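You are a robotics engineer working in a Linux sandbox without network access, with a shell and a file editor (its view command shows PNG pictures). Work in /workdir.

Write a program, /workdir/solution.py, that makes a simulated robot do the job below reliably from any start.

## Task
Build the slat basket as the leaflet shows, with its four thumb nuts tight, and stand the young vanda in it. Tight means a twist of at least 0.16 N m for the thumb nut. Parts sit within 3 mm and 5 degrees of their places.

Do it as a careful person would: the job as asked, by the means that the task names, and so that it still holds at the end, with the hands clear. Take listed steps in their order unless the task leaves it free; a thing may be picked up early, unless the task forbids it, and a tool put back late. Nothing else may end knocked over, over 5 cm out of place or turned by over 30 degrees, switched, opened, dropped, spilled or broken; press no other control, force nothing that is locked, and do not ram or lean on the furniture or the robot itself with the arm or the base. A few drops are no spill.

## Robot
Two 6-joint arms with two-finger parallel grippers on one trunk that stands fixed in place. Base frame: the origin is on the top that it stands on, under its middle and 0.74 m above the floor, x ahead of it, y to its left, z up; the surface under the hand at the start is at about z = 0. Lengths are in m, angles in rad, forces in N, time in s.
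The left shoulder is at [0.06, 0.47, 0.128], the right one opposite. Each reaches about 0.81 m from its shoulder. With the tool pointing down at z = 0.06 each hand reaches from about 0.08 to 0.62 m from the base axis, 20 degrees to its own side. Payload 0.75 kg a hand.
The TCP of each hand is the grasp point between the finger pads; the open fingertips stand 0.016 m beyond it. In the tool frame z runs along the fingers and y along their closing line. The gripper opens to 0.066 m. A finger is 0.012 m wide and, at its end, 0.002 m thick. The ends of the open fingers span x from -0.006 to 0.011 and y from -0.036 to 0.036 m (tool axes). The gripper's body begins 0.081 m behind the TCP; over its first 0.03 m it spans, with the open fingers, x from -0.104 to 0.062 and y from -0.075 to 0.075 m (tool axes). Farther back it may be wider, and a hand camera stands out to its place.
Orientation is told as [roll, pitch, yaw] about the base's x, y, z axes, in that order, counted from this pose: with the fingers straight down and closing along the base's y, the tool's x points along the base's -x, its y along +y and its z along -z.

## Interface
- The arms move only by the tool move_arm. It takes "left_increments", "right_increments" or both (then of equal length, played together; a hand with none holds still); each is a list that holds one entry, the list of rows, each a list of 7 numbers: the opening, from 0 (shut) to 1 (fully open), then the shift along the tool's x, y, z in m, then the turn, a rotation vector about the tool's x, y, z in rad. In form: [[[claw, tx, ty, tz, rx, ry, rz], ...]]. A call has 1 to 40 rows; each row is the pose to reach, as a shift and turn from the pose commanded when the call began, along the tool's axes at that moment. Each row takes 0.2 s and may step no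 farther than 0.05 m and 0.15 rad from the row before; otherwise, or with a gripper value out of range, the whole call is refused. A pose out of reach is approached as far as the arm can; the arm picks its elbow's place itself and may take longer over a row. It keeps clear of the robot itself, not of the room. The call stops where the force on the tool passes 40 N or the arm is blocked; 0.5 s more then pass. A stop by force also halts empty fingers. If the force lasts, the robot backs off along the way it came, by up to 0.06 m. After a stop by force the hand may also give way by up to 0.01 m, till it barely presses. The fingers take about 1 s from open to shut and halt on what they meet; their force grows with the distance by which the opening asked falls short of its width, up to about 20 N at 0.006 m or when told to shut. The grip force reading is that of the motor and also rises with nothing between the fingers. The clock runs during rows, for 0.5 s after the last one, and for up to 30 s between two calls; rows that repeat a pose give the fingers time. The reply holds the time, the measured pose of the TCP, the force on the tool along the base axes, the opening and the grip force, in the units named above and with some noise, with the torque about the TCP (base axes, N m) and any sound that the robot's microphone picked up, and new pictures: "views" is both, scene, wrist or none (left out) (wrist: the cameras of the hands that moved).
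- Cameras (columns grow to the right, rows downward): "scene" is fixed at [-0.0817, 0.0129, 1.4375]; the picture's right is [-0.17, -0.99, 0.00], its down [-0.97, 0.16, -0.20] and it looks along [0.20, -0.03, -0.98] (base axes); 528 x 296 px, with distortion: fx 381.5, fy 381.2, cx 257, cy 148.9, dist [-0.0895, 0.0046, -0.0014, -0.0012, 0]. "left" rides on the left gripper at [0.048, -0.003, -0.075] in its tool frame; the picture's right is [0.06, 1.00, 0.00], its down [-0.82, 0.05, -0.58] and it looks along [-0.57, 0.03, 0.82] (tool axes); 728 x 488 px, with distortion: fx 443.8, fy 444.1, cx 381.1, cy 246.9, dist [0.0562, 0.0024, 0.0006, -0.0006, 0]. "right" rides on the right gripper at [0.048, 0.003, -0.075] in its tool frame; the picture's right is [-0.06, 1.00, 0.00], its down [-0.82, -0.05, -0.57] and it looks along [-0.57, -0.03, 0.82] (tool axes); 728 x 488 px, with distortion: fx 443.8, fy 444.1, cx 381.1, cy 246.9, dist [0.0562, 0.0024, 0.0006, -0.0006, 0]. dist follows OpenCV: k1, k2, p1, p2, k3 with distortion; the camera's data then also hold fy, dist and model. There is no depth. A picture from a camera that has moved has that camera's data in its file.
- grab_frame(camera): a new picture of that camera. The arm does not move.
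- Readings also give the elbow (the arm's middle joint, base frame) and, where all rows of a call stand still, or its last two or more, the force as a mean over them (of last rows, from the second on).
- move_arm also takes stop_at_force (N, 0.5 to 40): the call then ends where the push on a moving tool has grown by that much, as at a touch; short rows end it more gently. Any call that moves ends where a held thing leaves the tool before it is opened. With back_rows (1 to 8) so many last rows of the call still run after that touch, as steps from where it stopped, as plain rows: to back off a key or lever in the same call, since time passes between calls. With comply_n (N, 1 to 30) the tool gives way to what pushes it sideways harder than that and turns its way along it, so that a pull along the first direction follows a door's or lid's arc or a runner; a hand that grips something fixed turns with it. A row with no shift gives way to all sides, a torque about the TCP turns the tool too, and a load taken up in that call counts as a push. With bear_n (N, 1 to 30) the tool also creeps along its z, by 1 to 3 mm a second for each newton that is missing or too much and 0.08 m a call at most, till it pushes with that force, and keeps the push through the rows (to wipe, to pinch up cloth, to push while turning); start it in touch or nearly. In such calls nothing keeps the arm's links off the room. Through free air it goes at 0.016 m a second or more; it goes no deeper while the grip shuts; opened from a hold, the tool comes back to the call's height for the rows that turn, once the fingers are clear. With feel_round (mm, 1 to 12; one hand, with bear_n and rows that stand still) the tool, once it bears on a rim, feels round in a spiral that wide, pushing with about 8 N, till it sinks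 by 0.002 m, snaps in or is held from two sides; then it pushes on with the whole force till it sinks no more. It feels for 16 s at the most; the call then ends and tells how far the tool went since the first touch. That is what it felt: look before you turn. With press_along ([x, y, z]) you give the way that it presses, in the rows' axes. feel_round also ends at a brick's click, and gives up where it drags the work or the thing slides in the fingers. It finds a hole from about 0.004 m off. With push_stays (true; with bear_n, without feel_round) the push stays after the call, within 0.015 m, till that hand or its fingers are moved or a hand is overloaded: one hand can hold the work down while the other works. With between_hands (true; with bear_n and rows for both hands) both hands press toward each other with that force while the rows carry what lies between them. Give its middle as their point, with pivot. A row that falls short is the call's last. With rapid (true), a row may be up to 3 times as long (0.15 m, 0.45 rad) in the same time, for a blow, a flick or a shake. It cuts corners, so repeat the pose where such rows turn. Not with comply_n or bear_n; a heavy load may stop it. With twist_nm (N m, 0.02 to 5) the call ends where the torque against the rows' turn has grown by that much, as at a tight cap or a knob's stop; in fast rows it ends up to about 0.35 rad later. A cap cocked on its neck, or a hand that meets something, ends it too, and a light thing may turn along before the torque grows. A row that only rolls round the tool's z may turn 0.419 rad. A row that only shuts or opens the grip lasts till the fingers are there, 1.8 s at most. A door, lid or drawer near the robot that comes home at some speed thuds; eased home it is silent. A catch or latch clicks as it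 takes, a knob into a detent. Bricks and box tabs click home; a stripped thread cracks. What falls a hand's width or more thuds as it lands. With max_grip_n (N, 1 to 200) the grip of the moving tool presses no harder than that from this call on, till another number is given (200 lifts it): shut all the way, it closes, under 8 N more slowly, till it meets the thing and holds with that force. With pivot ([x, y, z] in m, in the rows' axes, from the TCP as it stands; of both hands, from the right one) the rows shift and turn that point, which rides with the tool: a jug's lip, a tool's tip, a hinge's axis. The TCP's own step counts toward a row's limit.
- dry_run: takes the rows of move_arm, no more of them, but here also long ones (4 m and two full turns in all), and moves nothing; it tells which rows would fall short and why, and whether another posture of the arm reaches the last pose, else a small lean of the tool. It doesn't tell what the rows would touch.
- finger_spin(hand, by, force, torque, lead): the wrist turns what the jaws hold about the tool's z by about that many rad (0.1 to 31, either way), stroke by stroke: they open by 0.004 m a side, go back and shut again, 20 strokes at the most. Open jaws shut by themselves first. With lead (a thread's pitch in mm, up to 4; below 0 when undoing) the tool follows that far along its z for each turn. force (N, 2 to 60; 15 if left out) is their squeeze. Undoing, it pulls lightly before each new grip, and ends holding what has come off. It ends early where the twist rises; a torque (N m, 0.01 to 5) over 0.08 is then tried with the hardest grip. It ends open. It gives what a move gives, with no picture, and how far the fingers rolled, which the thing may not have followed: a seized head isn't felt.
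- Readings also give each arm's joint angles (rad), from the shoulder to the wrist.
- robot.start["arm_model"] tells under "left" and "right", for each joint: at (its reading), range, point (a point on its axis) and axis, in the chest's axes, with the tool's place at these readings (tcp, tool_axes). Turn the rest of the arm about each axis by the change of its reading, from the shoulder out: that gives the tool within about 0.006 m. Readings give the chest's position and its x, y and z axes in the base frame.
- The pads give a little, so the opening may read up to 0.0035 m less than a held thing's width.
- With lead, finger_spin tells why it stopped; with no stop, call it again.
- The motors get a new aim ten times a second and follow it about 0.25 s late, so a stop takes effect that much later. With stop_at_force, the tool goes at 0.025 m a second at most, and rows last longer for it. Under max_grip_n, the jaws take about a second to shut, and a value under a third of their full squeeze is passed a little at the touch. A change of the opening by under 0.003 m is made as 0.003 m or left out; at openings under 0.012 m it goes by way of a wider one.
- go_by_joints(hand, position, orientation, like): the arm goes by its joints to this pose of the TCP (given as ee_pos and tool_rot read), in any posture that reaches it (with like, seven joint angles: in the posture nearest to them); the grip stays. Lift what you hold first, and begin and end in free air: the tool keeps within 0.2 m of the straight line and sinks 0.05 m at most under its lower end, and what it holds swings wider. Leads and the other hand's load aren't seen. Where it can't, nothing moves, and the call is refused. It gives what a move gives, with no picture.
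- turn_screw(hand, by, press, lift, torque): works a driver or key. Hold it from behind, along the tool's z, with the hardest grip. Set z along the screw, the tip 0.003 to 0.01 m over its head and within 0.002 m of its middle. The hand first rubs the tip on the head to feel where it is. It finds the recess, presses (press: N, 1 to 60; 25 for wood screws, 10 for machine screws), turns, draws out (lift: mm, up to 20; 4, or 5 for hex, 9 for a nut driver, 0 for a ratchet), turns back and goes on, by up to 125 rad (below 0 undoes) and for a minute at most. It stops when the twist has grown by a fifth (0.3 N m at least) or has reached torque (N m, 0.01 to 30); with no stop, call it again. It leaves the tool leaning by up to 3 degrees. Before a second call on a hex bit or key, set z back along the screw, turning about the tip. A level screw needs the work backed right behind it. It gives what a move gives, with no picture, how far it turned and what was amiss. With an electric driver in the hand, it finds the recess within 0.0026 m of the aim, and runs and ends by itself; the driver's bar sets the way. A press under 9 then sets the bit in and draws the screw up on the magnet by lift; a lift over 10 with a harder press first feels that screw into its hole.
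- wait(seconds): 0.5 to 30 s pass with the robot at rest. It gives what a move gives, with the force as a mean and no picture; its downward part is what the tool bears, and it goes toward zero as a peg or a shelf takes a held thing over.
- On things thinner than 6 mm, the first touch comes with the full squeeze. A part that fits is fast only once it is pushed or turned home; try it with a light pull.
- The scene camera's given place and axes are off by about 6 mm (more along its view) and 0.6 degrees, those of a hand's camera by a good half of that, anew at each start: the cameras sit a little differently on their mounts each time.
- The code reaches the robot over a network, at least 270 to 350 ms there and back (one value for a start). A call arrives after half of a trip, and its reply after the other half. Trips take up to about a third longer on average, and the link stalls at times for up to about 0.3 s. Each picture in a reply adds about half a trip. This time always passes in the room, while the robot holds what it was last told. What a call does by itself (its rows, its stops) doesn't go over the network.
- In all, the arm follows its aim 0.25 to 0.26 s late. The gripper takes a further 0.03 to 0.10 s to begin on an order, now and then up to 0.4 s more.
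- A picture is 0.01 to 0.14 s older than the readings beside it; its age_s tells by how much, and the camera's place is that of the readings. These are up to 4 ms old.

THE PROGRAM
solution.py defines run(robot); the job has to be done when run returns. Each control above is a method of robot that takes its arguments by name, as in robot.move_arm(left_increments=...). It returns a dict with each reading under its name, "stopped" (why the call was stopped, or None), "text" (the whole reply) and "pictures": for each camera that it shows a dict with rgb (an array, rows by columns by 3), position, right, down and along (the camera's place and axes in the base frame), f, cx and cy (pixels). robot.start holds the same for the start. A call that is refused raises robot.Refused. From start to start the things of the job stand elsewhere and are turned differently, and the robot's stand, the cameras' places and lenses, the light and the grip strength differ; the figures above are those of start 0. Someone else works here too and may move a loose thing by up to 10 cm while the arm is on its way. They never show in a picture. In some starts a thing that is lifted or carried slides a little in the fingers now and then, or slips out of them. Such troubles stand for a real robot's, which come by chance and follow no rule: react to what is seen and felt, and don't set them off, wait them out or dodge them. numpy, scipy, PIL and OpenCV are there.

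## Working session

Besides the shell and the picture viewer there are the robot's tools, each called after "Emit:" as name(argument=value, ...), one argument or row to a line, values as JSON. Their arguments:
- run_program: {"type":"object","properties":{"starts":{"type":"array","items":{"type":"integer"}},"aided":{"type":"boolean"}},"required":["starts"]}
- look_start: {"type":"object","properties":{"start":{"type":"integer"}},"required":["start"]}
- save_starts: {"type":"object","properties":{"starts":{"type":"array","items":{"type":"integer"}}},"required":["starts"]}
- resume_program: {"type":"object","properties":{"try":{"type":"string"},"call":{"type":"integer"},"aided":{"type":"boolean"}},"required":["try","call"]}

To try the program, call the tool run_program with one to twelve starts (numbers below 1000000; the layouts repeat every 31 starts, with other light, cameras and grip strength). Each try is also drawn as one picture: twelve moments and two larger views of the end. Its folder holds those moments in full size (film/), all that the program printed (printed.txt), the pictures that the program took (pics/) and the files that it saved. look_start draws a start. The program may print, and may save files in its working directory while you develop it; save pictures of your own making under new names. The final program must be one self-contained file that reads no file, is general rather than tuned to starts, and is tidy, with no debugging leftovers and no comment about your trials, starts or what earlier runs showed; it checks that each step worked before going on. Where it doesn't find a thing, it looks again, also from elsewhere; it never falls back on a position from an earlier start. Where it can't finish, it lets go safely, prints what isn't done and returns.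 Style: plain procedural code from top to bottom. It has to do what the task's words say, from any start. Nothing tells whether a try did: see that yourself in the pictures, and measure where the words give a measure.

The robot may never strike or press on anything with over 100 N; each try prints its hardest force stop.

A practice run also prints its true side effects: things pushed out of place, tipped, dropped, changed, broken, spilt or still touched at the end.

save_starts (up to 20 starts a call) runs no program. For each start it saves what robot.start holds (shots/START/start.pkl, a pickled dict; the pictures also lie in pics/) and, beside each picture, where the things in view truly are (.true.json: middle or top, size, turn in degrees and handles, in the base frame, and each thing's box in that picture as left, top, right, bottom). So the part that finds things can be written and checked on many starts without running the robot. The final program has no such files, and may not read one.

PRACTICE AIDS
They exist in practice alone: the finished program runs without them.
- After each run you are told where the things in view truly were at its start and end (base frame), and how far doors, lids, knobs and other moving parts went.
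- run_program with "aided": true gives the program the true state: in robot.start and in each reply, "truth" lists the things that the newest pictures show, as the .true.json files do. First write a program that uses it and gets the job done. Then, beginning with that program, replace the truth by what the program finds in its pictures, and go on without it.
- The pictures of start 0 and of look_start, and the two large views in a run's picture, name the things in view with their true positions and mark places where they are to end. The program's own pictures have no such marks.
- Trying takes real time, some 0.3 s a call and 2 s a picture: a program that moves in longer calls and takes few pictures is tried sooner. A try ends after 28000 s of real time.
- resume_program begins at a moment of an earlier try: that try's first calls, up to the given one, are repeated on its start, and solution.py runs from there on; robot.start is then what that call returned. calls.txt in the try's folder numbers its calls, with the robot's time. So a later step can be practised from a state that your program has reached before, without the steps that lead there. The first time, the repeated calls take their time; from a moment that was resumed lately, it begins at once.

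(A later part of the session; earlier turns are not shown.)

```bash
cd /workdir && cat dev/m_move.py; for r in runs/029_start* runs/034_start*; do awk -v r=$r '/ slide /{ if ($0 !~ /slide \[ ?-?0\. +-?0\.\]/) {print r, $0; f=1} } f&&/basket fit/{print "    ",$0} /PLAN/{f=0}' $r/dbg.txt | cut -c1-150; done
```

```text
from m_plan import *

# ---------------------------------------------------------------- moving an arm

START_SAG = np.array([0., -.012, -.008, 0., 0., 0.])
START_PLAY = np.array([.0025, .012, .009, .003, .004, .004])


def new_arm(side):
    return Record(side=side, q=None, command=None, edge=np.zeros(6), sag=START_SAG.copy(), play=START_PLAY.copy(),
                  opening=FULL_OPEN, width=FULL_OPEN, load=None, parked=False, view=None, barred=[])


def take_readings(job, reply):
    for arm in job.arms.values():
        arm.q = solve_joints(arm.side, read_pose(reply, arm.side))
        arm.width, arm.angles = reply[arm.side + '_grip_width'], list(reply[arm.side + '_joint angles'])
        arm.force, arm.moment = np.array(reply[arm.side + '_force']), np.array(reply[arm.side + '_moment'])
        if arm.side in reply.get('pictures', {}):
            arm.view = hand_view(job, reply, arm.side)
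    return reply


def send_rows(job, arm, commands, openings=None, **options):
    """Sends joint commands, one for each row, as increments of the tool; tells why the call ended early, if it did."""
    origin = inverse(forward(arm.side, arm.command))
    openings = openings or [arm.opening] * len(commands)
    rows = [[opening / FULL_OPEN, *map(float, pose_twist(origin @ T))] for opening, T in zip(openings, forward(arm.side, np.array(commands)))]
    arm.command, arm.parked = commands[-1], False
    try:
        reply = take_readings(job, job.robot.move_arm(**options, **{arm.side + '_increments': [rows]}))
    except job.robot.Refused as refusal:
        return str(refusal)
    if 'out of reach' in reply['text']:
        arm.barred.append(arm.q)
        return 'out of reach'
    return reply['stopped']


def play_rows(job, arm, commands, openings=None, **options):
    """Plays the commands; a stop leaves both arms commanded to where they are."""
    stopped = send_rows(job, arm, commands, openings, **options)
    if stopped:
        log('STOPPED', stopped, 'M', arm.moment * 100, 'lead', (arm.command - arm.q) * 1000, own_room(arm.command), [l for l in job.robot.last['text'].split('\n') if 'sound' in l or 'heard' in l or 'out of' in l])  #D
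        for each in (arm, other_arm(job, arm)):
            fix_command(job, each, each.q)
    return stopped


def fix_command(job, arm, q):
    """A short move by joints makes the commanded pose known exactly; where it is refused, the hand first rises and unfolds a little."""
    for _ in range(5):
        arm.command, arm.edge = q + arm.sag, np.zeros(6)
        T = forward(arm.side, arm.command)
        rpy = Rotation.from_matrix((T @ DOWN)[:3, :3]).as_euler('xyz')
        try:
            take_readings(job, job.robot.go_by_joints(hand=arm.side, position=T[:3, 3].tolist(), orientation=rpy.tolist(), like=arm.angles))
            return
        except job.robot.Refused:
            log('FIX REFUSED')  #D
            send_rows(job, arm, [arm.command + [0, -.015, -.03, 0, .045, 0]] * 2, views='none')
            q = arm.q


def spaced(side, path, step):
    """Resamples a joint path into rows no longer than step, easing in and out."""
    fine = np.vstack([np.linspace(a, b, 12, endpoint=False) for a, b in zip(path, path[1:])] + [path[-1]])
    T = forward(side, fine)
    spin = Rotation.from_matrix((inverse(T[:-1]) @ T[1:])[:, :3, :3]).magnitude()
    length = np.r_[0, np.cumsum(np.maximum(norm(np.diff(T[:, :3, 3], axis=0)) / step, spin / min(.105, 4 * step)) + 1e-9)]
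    count = int(length[-1] + 1.9) if length[-1] > .5 else 1
    pace = np.ones(count)
    pace[[0, -1]] = .5
    marks = np.cumsum(pace) / pace.sum() * length[-1]
    return np.stack([np.interp(marks, length, fine[:, j]) for j in range(6)], 1)


def follow(job, arm, path, step=.032, look=False, free=True, **options):
    """Takes the arm's readings along a joint path, leading each joint by its friction."""
    rows = spaced(arm.side, np.vstack([arm.q, path]), step)
    parts = np.array_split(rows, (len(rows) + 33) // 34)
    for part in parts:
        last = part is parts[-1]
        commands, before, begin = [], arm.q, arm.q
        for q in part:
            arm.edge = np.clip(arm.edge + (q - before) / .0006, -1, 1)
            commands.append(q + arm.sag + arm.edge * arm.play)
            before = q
        commands = [(arm.command + commands[0]) / 2] * int(np.abs(commands[0] - arm.command).sum() > .14) + commands
        if play_rows(job, arm, commands + commands[-1:] * (last + (last and look)), views='wrist' if look and last else 'none', **options):
            return False
        if norm((forward(arm.side, arm.q) - forward(arm.side, part[-1]))[:3, 3]) > .03:
            log('SHORT', (arm.q - part[-1]) * 1000, part[-1], arm.force)  #D
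            arm.barred.append(part[-1])
            fix_command(job, arm, arm.q)
            return False
        if free and last:
            miss = np.clip(part[-1] - arm.q, -.02, .02) * (np.abs(arm.edge) == 1)
            arm.sag += .5 * miss
            arm.play = np.clip(arm.play + .12 * miss * arm.edge * (np.abs(part[-1] - begin) > .004), .5 * START_PLAY, 2 * START_PLAY)
    return True


def nudge(job, arm, change, rows=1, eased=False):
    """Changes only some joints. Eased, the lead over their friction is then taken back, so that they don't creep on when shaken."""
    edge = np.where(change == 0, arm.edge, np.sign(change))
    taken_up = arm.command + (edge - arm.edge) * arm.play
    commands, arm.edge = list(np.linspace(taken_up, taken_up + change, rows + 1)[1:]), edge * (not eased)
    ending = commands[-1:] * 3 + [commands[-1] - edge * arm.play] if eased else commands[-1:]
    return not play_rows(job, arm, commands + ending, views='none')


def set_opening(job, arm, opening):
    arm.opening = opening
    if play_rows(job, arm, [arm.command] * 2, views='none'):
        play_rows(job, arm, [arm.command] * 2, views='none')


def relax(job, arm):
    """Takes the command back to where the arm is, so that it no longer bears on what it touches."""
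    arm.edge = np.zeros(6)
    play_rows(job, arm, list(np.linspace(arm.command, arm.q + arm.sag, 4)[1:]), views='none')


def take_picture(job, arm):
    play_rows(job, arm, [arm.command], views='wrist')


def tool_pose(job, arm):
    return true_pose(job, arm.side, arm.q)


def straight(job, arm, T, step=.012, **options):
    """Moves the tool along a straight line to the true pose T."""
    now = tool_pose(job, arm)
    spin = pose_twist(inverse(now) @ T)[3:]
    poses = np.array([shift(*(s * (T - now)[:3, 3])) @ now @ twist_pose(np.r_[0, 0, 0, s * spin]) for s in np.linspace(0, 1, 7)[1:]])
    path = joints_for(job, arm.side, poses)
    path = path[np.isfinite(path).all(1)]
    return len(path) > 0 and follow(job, arm, path, step, **options)


def travel(job, arm, goal, look=False, floor=0., opening=None):
    arm.opening = opening or arm.opening
    path = route(job, arm, goal, floor)
    if path is None:  #D
        log('NO ROUTE', arm.side, goal)  #D
    return path is not None and follow(job, arm, path, look=look)


def park(job, arm):
    for _ in range(3):
        arm.parked = arm.parked or travel(job, arm, park_joints(arm.side), floor=ABOVE_ALL * (not job.surveyed))


def park_joints(side):
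    return solve_joints(side, hand_pose(.3, .36 if side == 'left' else -.36, .33, 0, -.2))
runs/029_start45 256 655s slide [-10. -15.]
     258 663s basket fit 1014 0.77 [ 0.5 -0.6 -0.4  2.5 -4.6 -1.8]
     267 681s basket fit 1045 0.73 [ 0.   1.1 -0.5  9.2  1.8 -3.2]
runs/029_start46 234 610s slide [-20. -15.]
     236 619s basket fit 998 0.77 [ 0.5  1.5 -0.8  3.  -1.4 -3.9]
     245 638s basket fit 998 0.85 [-0.2 -1.4  0.4 -2.6  3.7 -9.5]
runs/029_start47 256 679s slide [-25. -20.]
     258 688s basket fit 1072 0.81 [-0.6  0.1 -0.  -0.1 -2.5 -2.3]
     267 707s basket fit 1049 0.77 [ 0.3  0.3  0.1  6.9 -2.5 -2.1]
runs/029_start48 261 652s slide [-10. -15.]
     263 660s basket fit 1132 0.78 [-0.3  0.3  0.3 -1.4  0.2 -0.3]
     272 679s basket fit 1107 0.78 [ 1.4  1.3  0.2  4.5  0.2 -7. ]
runs/029_start49 262 654s slide [-15.  15.]
     263 657s basket fit 1041 0.84 [ 0.  -0.3  0.2  0.9  4.  -1. ]
     272 680s basket fit 1150 0.81 [ 2.1 -0.5 -0.1 -5.1 -6.6 13.5]
runs/029_start50 277 668s slide [-10. -10.]
     279 675s basket fit 1077 0.87 [-0.7  1.6 -0.1  0.   0.4 -0.1]
     288 696s basket fit 1097 0.73 [  1.7  -0.1  -0.1   5.    0.1 -22.2]
runs/029_start51 272 718s slide [-10.  -5.]
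     273 720s basket fit 1086 0.80 [-0.3  0.1  0.   3.2  1.2  4.7]
     282 737s basket fit 960 0.88 [ 2.6  1.2 -0.   5.8  3.3 16.9]
runs/029_start53 273 679s slide [-10. -15.]
     275 686s basket fit 1163 0.86 [-1.2 -0.8  0.1 -3.1  1.3 -0.4]
     284 705s basket fit 1134 0.77 [ 0.6 -0.1 -0.3  3.2  2.  -1.3]
runs/034_start58 273 657s slide [-10. -10.]
     275 665s basket fit 1168 0.81 [-0.2 -0.1  0.2  4.7  3.3  2.5]
     284 682s basket fit 993 0.80 [ 0.8  1.1  0.4  8.4  7.8 -0.2]
runs/034_start67 295 715s slide [-20. -30.]
     296 717s basket fit 1227 0.85 [-0.2 -0.3 -0.1 -1.9  0.5  0.9]
     305 735s basket fit 1108 0.86 [ 0.7  1.5  0.1  4.2  4.2 -0.7]
runs/034_start68 266 720s slide [0. 5.]
     268 727s basket fit 1137 0.84 [-0.  -0.2 -0.  -3.   1.  -3.2]
     277 747s basket fit 1063 0.86 [ -0.4  -1.   -0.7  -6.2   3.1 -10.1]
runs/034_start69 285 725s slide [-15. -35.]
     286 728s basket fit 1051 0.90 [-0.1  0.1 -0.2 -1.4 -0.4  1.1]
     295 750s basket fit 1018 0.79 [ 1.2  1.1 -0.5  7.8 -8.2 -6. ]
runs/034_start83 310 821s slide [-10.  -5.]
     311 824s basket fit 1050 0.82 [-0.1 -0.6  0.1 -3.8  0.2 -2.4]
     320 841s basket fit 945 0.85 [ 2.2  1.7  0.1  0.5  3.5 21.6]
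runs/034_start85 292 790s slide [-10. -10.]
     294 797s basket fit 1026 0.84 [ 1.   0.2 -0.6  1.9 -3.6 -2.7]
     303 818s basket fit 968 0.80 [  0.5   0.7  -0.7   5.9  -3.2 -11.7]
runs/034_start87 257 678s slide [-10.  -5.]
     258 681s basket fit 1059 0.84 [ 0.1 -0.1  0.  -2.3  2.8  0.9]
     267 697s basket fit 1103 0.80 [ 2.2  1.2 -0.5 -0.9  3.4 21.2]
runs/034_start88 308 811s slide [-25. -25.]
     310 819s basket fit 1177 0.81 [-1.3  0.7 -0.5 -0.3  4.2  4.2]
     319 839s basket fit 1062 0.83 [  1.5   0.8   0.1   4.6   3.5 -15.5]
```

```bash
cd /workdir && sed -n 1,384p dev/m_find.py
```

```text
from m_move import *

# ---------------------------------------------------------------- finding loose things by their holes

TABLE_CORNER, TABLE_CELLS = np.array([-.12, -.68]), (840, 1360)    # a top view with 1 mm cells


def top_pixels(view, camera, z):
    rows, columns = TABLE_CELLS
    x, y = np.meshgrid(np.arange(3.5, rows, 8), np.arange(3.5, columns, 8), indexing='ij')
    points = np.dstack([x / 1000 + TABLE_CORNER[0], y / 1000 + TABLE_CORNER[1], np.full(x.shape, z)])
    seen = carry(inverse(camera), points)
    pixels = np.where((seen[..., 2:] > .3 * norm(seen)[..., None]) & (norm(seen)[..., None] < 2 * camera[2, 3]), project(view, seen), -1e4)
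    return cv2.resize(pixels.astype(np.float32), (columns, rows))


def table_grey(job, views):
    x, y = np.mgrid[.05:.46:.008, -.45:.45:.008]
    colours = []
    for view in views:
        pixels = project(view, carry(inverse(camera_of(job, view)), np.dstack([x, y, 0 * x])))
        colours.append(sample(view.rgb, pixels)[in_sight(view, pixels)])
    return np.median(np.vstack(colours), 0)


def on_table(job, points, margin):
    """Which points lie that far from the robot's feet and not behind the leaflet's edge."""
    points = np.c_[points[:, :2], np.full(len(points), .01)]
    inner, balls = carry(inverse(job.room), points), np.vstack([FIXTURES, job.leaflet_balls])
    before = (inner[:, 0] < job.leaflet[0] + .02 - margin) | (np.abs(inner[:, 1] - job.leaflet[1]) > LEAFLET_HALF_WIDTH - .02 + margin)
    return (norm(points[:, None] - balls[:, :3]) > balls[:, 3] - .01 + 1.5 * margin).all(1) & before


def patch(x_range, y_range):
    x, y = np.meshgrid(np.arange(*x_range, .03), np.arange(*y_range, .03))
    return np.c_[x.ravel(), y.ravel(), np.full(x.size, .01)]


def table_cells(job):
    cells = patch((-.08, .7), (-.63, .64))
    inner = carry(inverse(job.room), cells)
    reach = np.min([norm(cells[:, :2] - at[:2]) for at in SHOULDER.values()], 0)
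    return cells[on_table(job, cells, .02) & (reach < .66) & (np.abs(inner[:, 1]) < ROOM_HALF_WIDTH - .05) & (inner[:, 0] < .28) & (np.abs(inner[:, :2]).max(1) > .08)]


def holes_in(view, camera):
    """Pixels of spots that are darker than all round them and about as large as the parts' holes."""
    pixels = top_pixels(view, camera, .01)
    free = cv2.erode(cv2.remap((~view.masked).astype(np.uint8), pixels, None, cv2.INTER_NEAREST), np.ones((11, 11), np.uint8))
    x, y, w, h = cv2.boundingRect(free)
    if min(w, h) < 20:
        return np.zeros((0, 2))
    pixels, free = pixels[y:y + h, x:x + w], free[y:y + h, x:x + w]
    light = cv2.GaussianBlur(np.log(sample(view.rgb[..., 0].astype(np.float32), pixels) + 12), (0, 0), 1)
    around = [np.roll(light, (round(5 * np.cos(a)), round(5 * np.sin(a))), (0, 1)) for a in np.arange(12) * np.pi / 6]
    depth = cv2.GaussianBlur((np.min(around, 0) + np.mean(around, 0)) / 2 - light, (0, 0), 1)
    rows, columns = np.nonzero((depth == cv2.dilate(depth, np.ones((9, 9), np.uint8))) & (depth > .09) & (np.min(around, 0) - light > .07) & (free > 0))
    found = []
    for k in np.argsort(-depth[rows, columns])[:40]:
        window = np.s_[max(rows[k] - 3, 0):rows[k] + 4, max(columns[k] - 3, 0):columns[k] + 4]
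        weight = np.maximum(depth[window] - .3 * depth[rows[k], columns[k]], 0)
        found.append((pixels[window] * weight[..., None]).sum((0, 1)) / weight.sum())
    return np.reshape(found, (-1, 2))


def colour_kind(job, view, T, points):
    """What the colour at these points of a body is like: pale wood or brass, dark wood, or no colour at all."""
    pixels = project(view, carry(T, points))
    pixels = pixels[in_sight(view, pixels, 1)]
    if len(pixels) < 4:
        return None
    red, green, blue = np.median(sample(view.rgb, pixels), 0) / job.grey[view.side] + .02
    if red - blue < .17 * red:
        return 'plain'
    return 'pale' if green - blue > .4 * (red - blue) else 'dark'


BAR_MIDDLE = np.c_[np.r_[-.07, -.068, np.linspace(-.052, -.032, 8), np.linspace(.032, .052, 8), .068, .07], np.zeros(20)]
NUT_FACE = .007 * np.c_[np.cos(np.arange(12) * np.pi / 6), np.sin(np.arange(12) * np.pi / 6)]
FACES = {'pale': (BAR_MIDDLE, SLAT_TALL, ('pale',)), 'dark': (BAR_MIDDLE, SLAT_TALL, ('dark',)),
         'strap': (BAR_MIDDLE, STRAP_TALL, ('plain',)), 'nut': (NUT_FACE, NUT_TALL, ('plain', 'pale'))}


def looks_like(job, view, T, kind):
    points, z, colours = FACES[kind]
    return colour_kind(job, view, T, np.c_[points, np.full(len(points), z)]) in colours


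def bar_from_hole(view, camera, hole, z):
    """The pose of the bar with this hole at one end whose long edges show best."""
    spot = on_plane(camera, pixel_rays(view, hole), z)
    poses = flat_pose(spot[0], spot[1], np.radians(np.arange(0, 360, 1.))) @ shift(x=PITCH)
    along = np.linspace(-.072, .072, 30)
    lines = [np.c_[along, np.full(30, sign * y), np.full(30, z)] for sign in (-1, 1) for y in (.006, .01)]
    lines += [np.c_[np.full(30, x), along / 14, np.full(30, z)] for x in (-.073, -.078)]
    pixels = project(view, carry(inverse(camera) @ poses, np.vstack(lines)))
    colour, seen = sample(view.lab, pixels).reshape(360, 3, 2, 30, 3), in_sight(view, pixels).reshape(360, 3, 2, 30).all(2)
    contrast = np.sqrt(norm(colour[:, :, 0] - colour[:, :, 1])) * seen
    inner = np.sqrt(norm(colour[:, 0, 0] - colour[:, 1, 0])) * seen[:, 0] * seen[:, 1]
    score = ((contrast.sum(2) / (seen.sum(2) + 3)) @ [1, 1, .5] - inner.sum(1) / (seen[:, 0].sum(1) + 3)) * (seen[:, :2].sum((1, 2)) > 14)
    return poses[np.argmax(score)]


def body_spread(*sizes):
    return np.diag(sizes) ** 2.


def convincing(job, view, fit, kind):
    share, support = {'nut': (.6, .85), 'strap': (.3, .6)}.get(kind, (.22, .68))
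    return bool(fit) and fit.support > support and fit.count > share * len(SHAPES[kind][0]) and looks_like(job, view, fit.T, kind)


def candidates(job, view, holes):
    """Slats, straps and nuts that fit the picture round these holes, best first."""
    camera, found = camera_of(job, view), []
    for hole in holes:
        spot = on_plane(camera, pixel_rays(view, hole), NUT_TALL)
        colour = colour_kind(job, view, inverse(camera), spot + np.c_[.8 * NUT_FACE, np.zeros(12)])
        for kind in [kind for kind, face in FACES.items() if colour in face[2]]:
            T = flat_pose(spot[0], spot[1], 0) if kind == 'nut' else bar_from_hole(view, camera, hole, FACES[kind][1])
            fit = fit_edges(view, SHAPES[kind], inverse(camera) @ T, body_spread(.002, .002, .002, .01, .01, .03), reach=5)
            if convincing(job, view, fit, kind) and abs((camera @ fit.T)[2, 3]) < .008:
                found.append((kind, fit))
    kept = []
    for kind, fit in sorted(found, key=lambda item: -item[1].support * item[1].count):
        if not any(overlap(camera @ fit.T, kind, camera @ other.T, sort) for sort, other in kept):
            kept.append((kind, fit))
    return kept


def spine(T, kind):
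    return carry(T, np.c_[np.linspace(-.065, .065, 14) * (kind != 'nut'), np.zeros((14, 2))])[:, :2]


def overlap(A, kind, B, sort):
    return norm(spine(A, kind)[:, None] - spine(B, sort)).min() < .013


def best_matches(image, pattern, count=4):
    """The poses at which a pattern, a function of the distances along and across, best matches a top view with 3 mm cells."""
    grid, yaws = np.dstack([*np.mgrid[-38:39, -38:39] * .003, np.zeros((77, 77))]), np.radians(np.arange(-90, 90, 4))
    kernels = [pattern(*np.abs(np.moveaxis(carry(turn(2, -yaw), grid), -1, 0))[:2]) for yaw in yaws]
    scores, poses = np.array([cv2.filter2D(np.float32(image), -1, np.float32(kernel)) for kernel in kernels]), []
    for _ in range(count):
        k, row, column = np.unravel_index(np.argmax(scores), scores.shape)
        poses.append(flat_pose(*(TABLE_CORNER + np.array([row, column]) * .003 + .001), yaws[k]))
        scores[np.abs(wrap(yaws - yaws[k], np.pi)) < .3, max(row - 8, 0):row + 9, max(column - 8, 0):column + 9] = -1e9
    return poses


def base_pattern(x, y):
    wood = ((x < .075) & (np.abs(y - PITCH) < .009)) | ((x < .037) & (y < .075))
    return np.where(wood, 1 + 2. * (x > .04), -.8 * ((x < .088) & (y < .088)))


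def base_guesses(job, view):
    """The likeliest poses of the bare base, by matching its outline in a top view of the picture."""
    pixels = top_pixels(view, camera_of(job, view), .02)[1::3, 1::3]
    red, green, blue = np.moveaxis(sample(view.rgb, pixels) / job.grey[view.side], -1, 0)
    wooden = np.clip((red - blue) / (red + .02) / .15 - 1.3, -1, 1)
    return best_matches(np.where(green - blue > .35 * (red - blue), wooden, -1) * in_sight(view, pixels), base_pattern)


def search_fit(view, shape, start, spread, tries, enough=.85, screens=(), favour=0.):
    """The best of several fits begun at poses scattered round start; the one begun at start itself is favoured."""
    best, score, scatter = None, 0., np.random.default_rng(0).multivariate_normal(np.zeros(6), spread, tries)
    for k in range(tries):
        fit = fit_edges(view, shape, start @ twist_pose(scatter[k] * (k > 0)), spread, screens, 16)
        fit = fit and fit_edges(view, shape, fit.T, spread, screens, 6)
        if fit and fit.support > score:
            best, score = fit, fit.support + favour * (k == 0)
        if best and best.support > enough:
            break
    return best


def find_base(job, view):
    for T in base_guesses(job, view)[:2]:
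        fit = search_fit(view, BASE, inverse(camera_of(job, view)) @ T, body_spread(.004, .004, .012, .04, .04, .04), 25)
        if fit and fit.count > 300 and fit.support > .75:
            return fit
    return None


def facing_like(job, view, thing, fit):
    """The fit, turned about the vertical as far as the thing's symmetry allows, to match the thing's known yaw."""
    angle = yaw_of(pose_of(job, thing)) - yaw_of(camera_of(job, view) @ fit.T)
    spin = turn(2, angle if thing.kind == 'nut' else angle - wrap(angle, np.pi))
    A = adjoint(inverse(spin))
    return Record(**{**vars(fit), 'T': fit.T @ spin, 'offset': A @ fit.offset, 'cover': A @ fit.cover @ A.T})


def inside_basket(job, T):
    return np.abs((inverse(pose_of(job, job.base)) @ T)[:2, 3]).max() < .072


def basket_shape(job):
    """The base with what has been put on it; these parts have some play and count less."""
    return joined([BASE] + [moved_shape(SHAPES[kind], seat, 2) for kind, seat in job.placed if kind != 'vanda'])


def note_things(job, view):
    """Enters the loose parts that the picture shows, and counts against those that it should show and doesn't."""
    (camera, motion), sightings, absent = camera_motion(job, view), [], []
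    eye, screens = camera[:3, 3], [(basket_shape(job)[1], inverse(camera) @ pose_of(job, job.base))]
    for thing in loose_parts(job):
        T, _, _, spread = expected(job, camera, motion, thing)
        line = np.c_[spine(pose_of(job, thing), thing.kind), np.full(14, .01)]
        shown = in_sight(view, project(view, carry(inverse(camera), line)), 12) & (norm(line - eye) < 1.8 * eye[2])
        shown[shown] = ~blocked_sight(job, eye, line[shown], [thing])
        if shown.mean() > .4:
            fit = fit_edges(view, SHAPES[thing.kind], T, 4 * spread + body_spread(.001, .001, .0005, .005, .005, .01), screens, reach=7)
            if convincing(job, view, fit, thing.kind) and (thing.kind == 'nut' or fit.matched[np.abs(fit.points[:, 0]) > .056].sum() > 14):
                sightings.append((thing, fit))
            elif shown.all():
                absent.append(thing)
    holes = holes_in(view, camera)
    spots = on_plane(camera, pixel_rays(view, holes), .012)
    known = np.vstack([np.full((1, 2), 9.)] + [spine(camera @ fit.T, thing.kind) for thing, fit in sightings])
    fresh = (norm(spots[:, None, :2] - known).min(1) > .014) & ~blocked_sight(job, eye, spots, loose_parts(job))
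    for kind, fit in candidates(job, view, holes[fresh]):
        T = camera @ fit.T
        if on_table(job, spine(T, kind), 0.).all() and not inside_basket(job, T) and not any(overlap(T, kind, camera @ other.T, thing.kind) for thing, other in sightings):
            same = [thing for thing in job.things if thing.kind == kind and norm((pose_of(job, thing) - T)[:2, 3]) < .016]
            if same or not any(thing.seen > 2 and overlap(pose_of(job, thing), thing.kind, T, kind) and not thing.missed for thing in loose_parts(job)):
                thing = same[0] if same else add_thing(job, kind, T)
                sightings.append((thing, facing_like(job, view, thing, fit)))
    learn(job, view, sightings)
    found = [thing for thing, _ in sightings]
    for thing in loose_parts(job):
        if not among(thing, found):
            thing.missed += among(thing, absent)
            covered = any(overlap(pose_of(job, thing), thing.kind, pose_of(job, other), other.kind) for other in found if other.kind != 'nut')
            if thing.missed > (thing.seen > 1) or covered:
                log('forget', thing.kind, thing.name, thing.seen, covered, pose_of(job, thing)[:2, 3] * 1000)  #D
                drop_thing(job, thing)
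    return found


def loose_parts(job):
    return [thing for thing in job.things if thing.kind in FACES and not thing.stray]


def base_frame(job):
    return shift(*job.mean[job.base.slot][:2])


def find_leaflet(job, views):
    """The middle of the leaflet's lower edge, counted from the base: there the table gives way to a bright sheet; and how clear that is."""
    x, y = np.mgrid[.1:.3:.003, -.39:.39:.003]
    rise, count = 0, 0
    for view in views:
        pixels = project(view, carry(inverse(camera_of(job, view)) @ base_frame(job), np.dstack([x, y, 0 * x])))
        light, seen = np.log(sample(view.lab[..., 0], pixels) + 5), in_sight(view, pixels)
        rise, count = rise + (seen[4:] & seen[:-4]) * (np.clip(light[4:] - light[:-4], 0, .1) / .05 - 1), count + (seen[4:] & seen[:-4])
    inside = np.abs(np.arange(-85, 86)[None] * .003) < LEAFLET_HALF_WIDTH
    score = cv2.filter2D(np.float32(rise / (count + .3)), -1, np.float32(2 * inside - 1) / inside.size) * (np.abs(y[0]) < .13)
    row, column = np.unravel_index(np.argmax(score), score.shape)
    log('leaflet', x[row + 2, 0] * 1000, y[0, column] * 1000, score.max(), np.sort(score.max(1))[-8], len(views))  #D
    return np.array([x[row + 2, 0], y[0, column]]), score.max()


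# ---------------------------------------------------------------- finding the vanda by its green

def green_of(job, view):
    red, green, blue = np.moveaxis(cv2.GaussianBlur(view.rgb / job.grey[view.side], (0, 0), 1), -1, 0)
    return cv2.GaussianBlur(np.clip((green - np.maximum(red, blue)) / (green + .06) / .08 - 1.5, -1, 1).astype(np.float32), (0, 0), 2.8)


def green_votes(job, views, points):
    """For each point, how green the pictures are there, summed over those that show it."""
    votes = np.zeros(points.shape[:-1])
    for view in views:
        if not hasattr(view, 'green'):
            view.green = green_of(job, view)
        seen = carry(inverse(camera_of(job, view)), points)
        pixels = project(view, seen)
        votes += sample(view.green, pixels) * (in_sight(view, pixels) & (seen[..., 2] > .05))
    return votes


def vanda_score(job, views, poses):
    """How green the pictures are on the stem and the leaves' ribs. Lying, the leaves show edge on: then the stem counts most, and that it ends at the roots."""
    whole = green_votes(job, views, carry(poses, VANDA)).mean(1)
    if poses[0, 2, 2] > .6:
        return whole
    votes = green_votes(job, views, carry(poses, np.linspace([0, 0, .03], [0, 0, .17], 29)))
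    return .8 * votes[:, 6:].mean(1) - .3 * np.maximum(votes[:, :5] + len(views) / 2, 0).mean(1) + .4 * np.minimum(whole, .1)


def fit_vanda(job, views, start, reach=.005, tilting=False):
    """Slides and turns the vanda from start till it lies on green; gives the pose and how green that is."""
    fits = []
    for T in both_ways(start):
        for spread in np.geomspace(reach, .0003, 9 + 9 * tilting):
            x, y, swing, spin, a, b = job.dice.normal(0, spread, (6, 160)) * (np.arange(160) > 0)
            middle, tilt = shift(*carry(T, STEM)[-1]), shift(z=.028) @ turn(0, 8 * a * tilting) @ turn(1, 8 * b * tilting) @ shift(z=-.028)
            poses = middle @ flat_pose(x, y, 8 * swing) @ inverse(middle) @ T @ turn(2, 15 * spin * (T[2, 2] > .6)) @ tilt
            score = vanda_score(job, views, poses)
            T = poses[np.argmax(score)]
        fits.append((T, score.max()))
    return max(fits, key=lambda fit: fit[1])


def centre_stem(job, views, T):
    """Shifts the vanda till its stem is midway between the stem's two edges, wherever the pictures show both."""
    ways, misses, offsets, axis = [[.2, 0], [0, .2]], [0., 0.], np.linspace(-.015, .015, 61), carry(T, STEM)
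    for view in views:
        aside = np.cross([0, 0, 1], axis[0] - camera_of(job, view)[:3, 3])
        pixels = project(view, carry(inverse(camera_of(job, view)), axis[:, None] + offsets[:, None] * aside / norm(aside)))
        green = (sample(view.green, pixels) + 1) / 2
        green = green[(green[:, [0, -1]].max(1) < .25) & (np.abs(.03 * green.mean(1) - .0115) < .002) & in_sight(view, pixels).all(1)]
        if len(green) > 3:
            ways.append(aside[:2] / norm(aside))
            misses.append(np.median(green @ offsets / green.sum(1)))
    log('stem', np.round(np.degrees(np.arctan2(*np.transpose(ways)[::-1]))[2:]), np.array(misses[2:]) * 1000)  #D
    return shift(*np.linalg.lstsq(np.array(ways), np.array(misses), rcond=None)[0]) @ T


def find_vanda(job, views):
    """The likeliest pose of the vanda on the table and how green that is; once it has been handled it may lie."""
    x, y = np.mgrid[-.1:.7:.005, -.66:.66:.005]
    low, yaws = green_votes(job, views, np.dstack([x, y, .02 + 0 * x])), np.radians(np.arange(0, 360, 4))
    stem = np.mean([green_votes(job, views, np.dstack([x, y, z + 0 * x])) for z in np.linspace(.062, .13, 6)], 0)
    foot, crown = np.argmax(stem - .3 * np.maximum(low, 0)), np.argmax(cv2.GaussianBlur(np.maximum(low, 0), (0, 0), 4))
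    standing = flat_pose(x.flat[foot], y.flat[foot], yaws)
    lying = flat_pose(x.flat[crown], y.flat[crown], yaws)[:, None] @ shift(x=np.arange(-.17, -.07, .01), z=.0316) @ turn(1, 1.71) @ turn(2, np.pi / 2)
    tries = [(standing, .005)] + [(lying.reshape(-1, 4, 4), .012)] * ('vanda' in job.last_place)
    return max([fit_vanda(job, views, poses[np.argmax(vanda_score(job, views, poses))], reach) for poses, reach in tries], key=lambda fit: fit[1])


# ---------------------------------------------------------------- finding a part that has fallen on its side or on another

HALF_SECTION = {'pale': (.008, .007), 'dark': (.008, .007), 'strap': (.008, .00125), 'nut': (.0105, .006)}    # half width, half height


def odd_cells(job, views):
    """A top view of how much the pictures differ from the bare table, where nothing known stands."""
    odd, count = 0, 0
    for view in views:
        pixels = top_pixels(view, camera_of(job, view), .008)[1::3, 1::3]
        rgb, seen = sample(view.rgb, pixels), in_sight(view, pixels)
        odd, count = odd + seen * np.clip(norm(np.log((rgb + 12.) / (cv2.medianBlur(rgb, 21) + 12.))) / .2 - .5, 0, 1), count + seen
    free, balls, cells = np.zeros(odd.shape, np.uint8), room_balls(job), table_cells(job)
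    for value, discs in ((1, np.c_[cells, np.full(len(cells), .04)]), (0, balls[balls[:, 2] < .04])):
        for x, y, _, radius in (discs - [*TABLE_CORNER, 0, -.003]) / .003:
            cv2.circle(free, (round(y), round(x)), round(radius), value, -1)
    return free * odd / (count + .3)


def fit_stray(job, view, kind, starts, spread, tries):
    """The best fit of a part in any posture near these poses; None unless it is convincing."""
    back, middle = inverse(camera_of(job, view)), np.c_[.6 * FACES[kind][0], np.full(len(FACES[kind][0]), HALF_SECTION[kind][1])]
    screens = [(basket_shape(job)[1], back @ pose_of(job, job.base))]
    fits = filter(None, [search_fit(view, STRAY_SHAPES[kind], back @ T, spread, tries, screens=screens) for T in starts])
    fits = [fit for fit in fits if fit.count > .2 * len(STRAY_SHAPES[kind][0]) and colour_kind(job, view, fit.T, middle) in FACES[kind][2]]
    fit = max(fits, key=lambda fit: fit.support * fit.count ** .2, default=None)
    log('   stray fit', *(fit and (fit.count, fit.support, (inverse(back) @ fit.T)[:3, 3] * 1000, (inverse(back) @ fit.T)[:3, 2] * 100) or ()))  #D
    return fit if fit and fit.support > (.72 if kind == 'nut' else .62) else None


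def grounded(job, view, fit, kind):
    """The fitted pose; one that nearly touches the table is slid along the line of sight till it does."""
    camera = camera_of(job, view)
    T = camera @ fit.T
    low, sight = carry(T, STRAY_SHAPES[kind][0][:, :3])[:, 2].min(), carry(T, fit.points).mean(0) - camera[:3, 3]
    return shift(*-sight * low / sight[2] * (low < .0105)) @ T


def meet_stray(job, views, kind):
    """Enters a part that these pictures show lying on its side or propped on another."""
    wide, tall = HALF_SECTION[kind]
    length, found = .01 if kind == 'nut' else .075, []
    lies = np.array([shift(z=wide) @ turn(0, -np.pi / 2 - .11 * (kind == 'strap')) @ shift(z=-tall), shift(z=.007)])
    for guess in best_matches(odd_cells(job, views), lambda x, y: 1.3 * ((x < length) & (y < .007)) - .3 * ((x < length + .012) & (y < .024))):
        line = np.c_[spine(guess, kind), np.full(14, .008)]
        seen = [carry(inverse(camera_of(job, view)), line) for view in views]
        shown = [in_sight(view, project(view, points)).mean() - norm(points).mean() for view, points in zip(views, seen)]
        for view in [views[k] for k in np.argsort(shown)[-2:]]:
            fit = fit_stray(job, view, kind, (both_ways(guess)[:, None] @ lies).reshape(-1, 4, 4), body_spread(.004, .003, .003, .08, .05, .05), 6)
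            found += [(fit.support, grounded(job, view, fit, kind))] if fit else []
    found = [(support, T) for support, T in found if not any(thing.kind == kind and norm((pose_of(job, thing) - T)[:3, 3]) < .012 for thing in job.things)]
    if found:
        add_thing(job, kind, max(found, key=lambda item: item[0])[1], stray=True)
```

```bash
cd /workdir && cat dev/m_edge.py; sed -n '/^def new_belief/,$p' dev/m_est.py
```

```text
from m_kin import *

# ---------------------------------------------------------------- shapes for edge fitting
# A shape is rows of edge samples (point, tangent, the two face normals, a rod's signed radius)
# and the boxes (middle, half size) that hide what lies behind them.


def edge_rows(points, tangents, first=(0, 0, 0), second=(0, 0, 0), radius=0.):
    return np.hstack([np.broadcast_to(np.asarray(a, float), (len(points), 3)) for a in (points, tangents, first, second)]
                     + [np.full((len(points), 1), radius)])


def line_rows(a, b, *rest, step=.0025, **more):
    a, b = np.array(a, float), np.array(b, float)
    count = max(2, int(norm(b - a) / step))
    return edge_rows(a + (np.arange(count)[:, None] + .5) / count * (b - a), (b - a) / norm(b - a), *rest, **more)


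def box_shape(middle, half):
    rows, axes = [], np.eye(3)
    for a in range(3):
        b, c = (a + 1) % 3, (a + 2) % 3
        for i, j in ((1, 1), (1, -1), (-1, 1), (-1, -1)) * (half[a] > .002):
            corner, along = middle + i * half[b] * axes[b] + j * half[c] * axes[c], (half[a] - .001) * axes[a]
            rows.append(line_rows(corner - along, corner + along, i * axes[b], j * axes[c], step=.003 if half[a] > .02 else .002))
    return np.vstack(rows), np.array([[*middle, *half]])


def rod_shape(a, b, radius):
    return np.vstack([line_rows(a, b, radius=r) for r in (radius, -radius)]), np.zeros((0, 6))


def ring_shape(middle, radius, count, face=1, wall=0):
    angle = np.arange(count) * 2 * np.pi / count
    out = np.c_[np.cos(angle), np.sin(angle), 0 * angle]
    return edge_rows(middle + radius * out, np.cross([0, 0, 1], out), (0, 0, face), wall * out), np.zeros((0, 6))


def joined(shapes):
    return tuple(np.vstack(part) for part in zip(*shapes))


def moved_shape(shape, T, step=1):
    """The shape moved by T, whose turn is a multiple of a right angle, with every step-th of its edge samples."""
    rows, boxes, R = shape[0][::step], shape[1], T[:3, :3]
    return (np.hstack([carry(T, rows[:, :3]), (rows[:, 3:12].reshape(-1, 3) @ R.T).reshape(-1, 9), rows[:, 12:]]),
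            np.hstack([carry(T, boxes[:, :3]), np.abs(boxes[:, 3:] @ R.T)]))


# ---------------------------------------------------------------- pictures

def project(view, points):
    """Pixels of points given in the camera's frame."""
    xy = points[..., :2] / np.maximum(points[..., 2:], 1e-4)
    x, y = np.moveaxis(np.clip(xy, -3, 3), -1, 0)
    k1, k2, p1, p2, k3 = view.dist
    r = x * x + y * y
    gain = 1 + r * (k1 + r * (k2 + r * k3))
    return np.stack([x * gain + 2 * p1 * x * y + p2 * (r + 2 * x * x), y * gain + p1 * (r + 2 * y * y) + 2 * p2 * x * y], -1) * view.focal + view.centre


def pixel_rays(view, pixels):
    xy = (np.asarray(pixels, float) - view.centre) / view.focal
    ray = np.concatenate([xy, np.ones(xy.shape[:-1] + (1,))], -1)
    for _ in range(5):
        ray[..., :2] += xy - (project(view, ray) - view.centre) / view.focal
    return ray


def on_plane(camera, rays, z):
    way = rays @ camera[:3, :3].T
    return camera[:3, 3] + way * ((z - camera[2, 3]) / np.minimum(way[..., 2:], -1e-3))


def sample(image, pixels):
    grid = np.ascontiguousarray(pixels, np.float32).reshape(-1, pixels.shape[-2], 2)
    out = cv2.remap(image, grid, None, cv2.INTER_LINEAR, borderMode=cv2.BORDER_REPLICATE)
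    return out.reshape(pixels.shape[:-1] + image.shape[2:])


def in_sight(view, pixels, margin=4):
    height, width = view.masked.shape
    u, v = np.moveaxis(pixels, -1, 0)
    inside = (u > margin) & (u < width - 1 - margin) & (v > margin) & (v < height - 1 - margin)
    return inside & ~view.masked[np.clip(v, 0, height - 1).astype(int), np.clip(u, 0, width - 1).astype(int)]


def behind_boxes(boxes, eye, points):
    way = eye - points
    way = np.where(np.abs(way) < 1e-9, 1e-9, way)[:, None]
    middle, half = boxes[:, :3] - points[:, None], np.abs(boxes[:, 3:] - .0003) / np.abs(way)
    enter, leave = (middle / way - half).max(-1), (middle / way + half).min(-1)
    return ((enter < leave) & (leave > 0) & (enter < 1)).any(1)


def visible_edges(view, shape, T, screens=()):
    """Points, pixels and picture normals of the edges in view; T and the screens' poses are in the camera's frame."""
    rows, boxes = shape
    eye = inverse(T)[:3, 3]
    sight = eye - rows[:, :3]
    aside = np.cross(rows[:, 3:6], sight)
    points = rows[:, :3] + rows[:, 12:] * aside / norm(aside)[:, None]
    facing = np.maximum((rows[:, 6:9] * sight).sum(1), (rows[:, 9:12] * sight).sum(1))
    seen = carry(T, points)
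    pixels = project(view, seen)
    keep = ((facing > 0) | ~rows[:, 6:12].any(1)) & (seen[:, 2] > .02) & in_sight(view, pixels) & (norm(aside) > .2 * norm(sight))
    for other, pose in [(boxes, T), *screens]:
        back = inverse(pose)
        keep[keep] = ~behind_boxes(other, back[:3, 3], carry(back, seen[keep]))
    tangent = project(view, carry(T, points[keep] + 1e-4 * rows[keep, 3:6])) - pixels[keep]
    return points[keep], pixels[keep], tangent[:, ::-1] * [-1, 1] / (norm(tangent)[:, None] + 1e-12)


def edge_peaks(view, pixels, normals, reach):
    """Offsets along the normals and weights of the four strongest edges near each pixel."""
    line = pixels[:, None] + np.arange(-reach - 2, reach + 3)[:, None] * normals[:, None]
    profile = sum(sample(view.lab, line + k * normals[:, None, ::-1] * [-1, 1]) for k in (-1.5, 0, 1.5)) / 3
    slope = norm(profile[:, 2:] - profile[:, :-2]) / 2
    a, b, c = slope[:, :-2], slope[:, 1:-1], slope[:, 2:]
    offset = np.arange(-reach, reach + 1) + np.clip(.5 * (a - c) / (a - 2 * b + c - 1e-9), -.5, .5)
    strength = np.where((b >= a) & (b > c) & in_sight(view, line[:, 2:-2], 2), b, 0)
    best = np.argsort(-strength, 1)[:, :4]
    return np.take_along_axis(offset, best, 1), np.clip((np.take_along_axis(strength, best, 1) - .9) / 5, 0, 1)


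def edge_motion(view, T, points, normals):
    """Pixels that each edge moves along its normal for a twist of the body."""
    seen = carry(T, points)
    push = normals * view.focal / seen[:, 2:]
    push = np.c_[push, -(push * seen[:, :2]).sum(1) / seen[:, 2]] @ T[:3, :3]
    return np.c_[push, np.cross(points, push)]


def fit_edges(view, shape, start, spread, screens=(), reach=10):
    """Fits a shape's pose in the camera's frame to the picture's edges, from start with the covariance spread."""
    T, stiffness = start, np.linalg.inv(spread)
    for width in ([reach] if reach > 12 else []) + [min(reach, 8), 4, 3]:
        points, pixels, normals = visible_edges(view, shape, T, screens)
        if len(points) < 12:
            return None
        offset, strength = edge_peaks(view, pixels, normals, width)
        target = (pixels * normals).sum(1)[:, None] + offset
        for blur in np.geomspace(max(.5 * width, 1.), max(.2 * width, .8), 5) if width > 3 else (.8, .7, .7):
            miss = target - (project(view, carry(T, points)) * normals).sum(1)[:, None]
            weight = strength * np.exp(-.5 * (miss / blur) ** 2)
            weight /= weight.sum(1, keepdims=True) + .12
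            J = edge_motion(view, T, points, normals) / max(blur, 1.)
            information, pull = J.T @ (J * weight.sum(1)[:, None]), J.T @ (weight * miss).sum(1) / max(blur, 1.)
            step = np.linalg.solve(information + stiffness, pull - stiffness @ pose_twist(inverse(start) @ T))
            T = T @ twist_pose(step)
    cover = np.linalg.inv(information + np.diag([1e3] * 3 + [10] * 3))
    matched = ((np.abs(miss) < 1.1) & (strength > .08)).any(1)
    return Record(T=T, count=len(points), support=matched.mean(), matched=matched, points=points,
                  offset=cover @ (pull - information @ step), cover=cover, spread=np.linalg.inv(information + stiffness))


def plain_view(picture):
    lab = cv2.cvtColor(picture['rgb'].astype(np.float32) / 255, cv2.COLOR_RGB2Lab)
    return Record(rgb=picture['rgb'], lab=cv2.GaussianBlur(lab * np.float32([1, 1.3, 1.3]), (0, 0), .7),
                  focal=np.array([picture['f'], picture.get('fy', picture['f'])]), centre=np.array([picture['cx'], picture['cy']]),
                  dist=picture.get('dist', [0] * 5), masked=np.zeros(lab.shape[:2], bool))
def new_belief():
    return np.zeros(32 + 3 * SLOTS), np.diag(np.r_[ARM_SPREAD, ARM_SPREAD, np.ones(3 * SLOTS)] ** 2)


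def gravity_loads(side, q):
    """Rough gravity torques on the second to the fifth joint."""
    shoulder, elbow, wrist, tcp = arm_frames(side, q)
    masses = [elbow[..., :3, 3], wrist[..., :3, 3], (wrist[..., :3, 3] + tcp[..., :3, 3]) / 2]
    joints = [(shoulder, 1, masses), (elbow, 1, masses[1:]), (elbow @ shift(z=FOREARM), 2, masses[2:]), (wrist, 1, masses[2:])]
    return np.stack([sum((np.cross(m - T[..., :3, 3], [0, 0, -1]) * T[..., :3, axis]).sum(-1) for m in loads) / len(loads) for T, axis, loads in joints], -1)


def joint_errors(side, q, errors):
    flex = gravity_loads(side, q) * errors[..., 6:10]
    return errors[..., :6] + np.concatenate([0 * flex[..., :1], flex, 0 * flex[..., :1]], -1)


def true_pose(job, side, q):
    return forward(side, q + joint_errors(side, q, job.mean[ARM_SLOT[side]]))


def joints_for(job, side, T):
    """The joint readings at which the TCP truly has the pose T."""
    q = solve_joints(side, T)
    return q - joint_errors(side, q, job.mean[ARM_SLOT[side]])


def camera_mount(side, errors):
    return MOUNT[side] @ twist_pose(errors[10:])


def camera_pose(view, errors):
    return forward(view.side, view.q + joint_errors(view.side, view.q, errors)) @ camera_mount(view.side, errors)


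def camera_of(job, view):
    return camera_pose(view, job.mean[ARM_SLOT[view.side]])


def adjoint(T):
    A = np.zeros((6, 6))
    A[:3, :3] = A[3:, 3:] = T[:3, :3]
    A[:3, 3:] = np.cross(T[:3, 3], T[:3, :3].T).T
    return A


def camera_motion(job, view):
    """The camera's pose and its twist, in its own frame, for a change of each entry of the belief."""
    errors = job.mean[ARM_SLOT[view.side]]
    camera = camera_pose(view, errors)
    J = np.zeros((6, len(job.mean)))
    J[:, ARM_SLOT[view.side]] = np.array([pose_twist(inverse(camera) @ camera_pose(view, errors + d)) for d in np.eye(16) * 1e-6]).T * 1e6
    return camera, J


def pose_of(job, thing):
    return flat_pose(*job.mean[thing.slot]) @ thing.lie


def put_thing(job, thing, T, spread=.02):
    """Forgets where the thing was and takes it to be near T; only a stray keeps the height and the tilt of T."""
    job.mean[thing.slot] = T[0, 3], T[1, 3], yaw_of(T)
    job.cover[thing.slot, :] = job.cover[:, thing.slot] = 0
    job.cover[thing.slot, thing.slot] = np.diag([spread, spread, 10 * spread]) ** 2
    thing.lie = inverse(flat_pose(*job.mean[thing.slot])) @ T if thing.stray else np.eye(4)


def add_thing(job, kind, T, stray=False):
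    taken = [thing.slot.start for thing in job.things]
    first = next(k for k in range(32, len(job.mean), 3) if k not in taken)
    job.things.append(Record(kind=kind, slot=slice(first, first + 3), stray=stray, seen=0, missed=0, tries=0))
    job.things[-1].name, job.names = job.names, job.names + 1  #D
    put_thing(job, job.things[-1], T)
    return job.things[-1]


def among(thing, things):
    return any(thing is other for other in things)


def drop_thing(job, thing):
    job.last_place[thing.kind] = pose_of(job, thing)[:2, 3]
    job.things = [other for other in job.things if other is not thing]


def expected(job, camera, motion, thing):
    """The thing's pose in the camera's frame, how it depends on the belief and on the picture's own error, and its covariance."""
    B = pose_of(job, thing)
    T = inverse(camera) @ B
    A = adjoint(inverse(T))
    J = -A @ motion
    J[:2, thing.slot.start:thing.slot.start + 2] = B[:2, :2].T
    J[5, thing.slot.start + 2] = 1
    return T, J, A, J @ job.cover @ J.T + A @ PICTURE_SPREAD @ A.T + FIT_SPREAD


def absorb(job, J, miss, noise):
    PJ = job.cover @ J.T
    gain = np.linalg.solve(J @ PJ + noise, PJ.T).T
    job.mean += gain @ miss
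    job.cover -= gain @ PJ.T
    job.cover = (job.cover + job.cover.T) / 2


def surprise(fit, T, spread):
    miss = fit.offset - pose_twist(inverse(fit.T) @ T)
    return miss, miss @ np.linalg.solve(spread + fit.cover, miss)


def learn(job, view, sightings):
    """Updates the belief from the things fitted in one picture; a thing far from where it was expected has been moved."""
    camera, motion = camera_motion(job, view)
    rows = []
    for thing, fit in sightings:
        for _ in range(2):
            T, J, A, spread = expected(job, camera, motion, thing)
            miss, size = surprise(fit, T, spread)
            if size < 30:
                rows.append((J, miss, A, fit.cover + FIT_SPREAD))
                break
            put_thing(job, thing, camera @ fit.T)
        thing.seen, thing.missed = thing.seen + 1, 0
    if rows:
        J, miss, A, noise = zip(*rows)
        absorb(job, np.vstack(J), np.concatenate(miss), block_diag(*noise) + np.vstack(A) @ PICTURE_SPREAD @ np.vstack(A).T)


def learn_mount(job, view):
    """The fingers' outline tells how the camera sits on the hand."""
    slot = np.arange(len(job.mean))[ARM_SLOT[view.side]][10:]
    mount = MOUNT[view.side] @ twist_pose(job.mean[slot])
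    A = adjoint(mount)
    bare = Record(**{**vars(view), 'masked': np.zeros_like(view.masked)})
    fit = fit_edges(bare, finger_shape(view.width), inverse(mount), A @ np.diag(ARM_SPREAD[10:] ** 2) @ A.T, reach=36)
    if fit and fit.support > .8:
        J = np.zeros((6, len(job.mean)))
        J[:, slot] = -A
        absorb(job, J, surprise(fit, inverse(mount), np.eye(6))[0], 2 * fit.cover + np.diag([.0003] * 3 + [.006] * 3) ** 2)
        return True
    return False


def hand_view(job, reply, side):
    view = plain_view(reply['pictures'][side])
    view.side, view.q, view.width = side, solve_joints(side, read_pose(reply, side)), reply[side + '_grip_width']
    hide_fingers(job, view)
    return view


def hide_fingers(job, view):
    view.masked = finger_mask(view, camera_mount(view.side, job.mean[ARM_SLOT[view.side]]), view.width)
```

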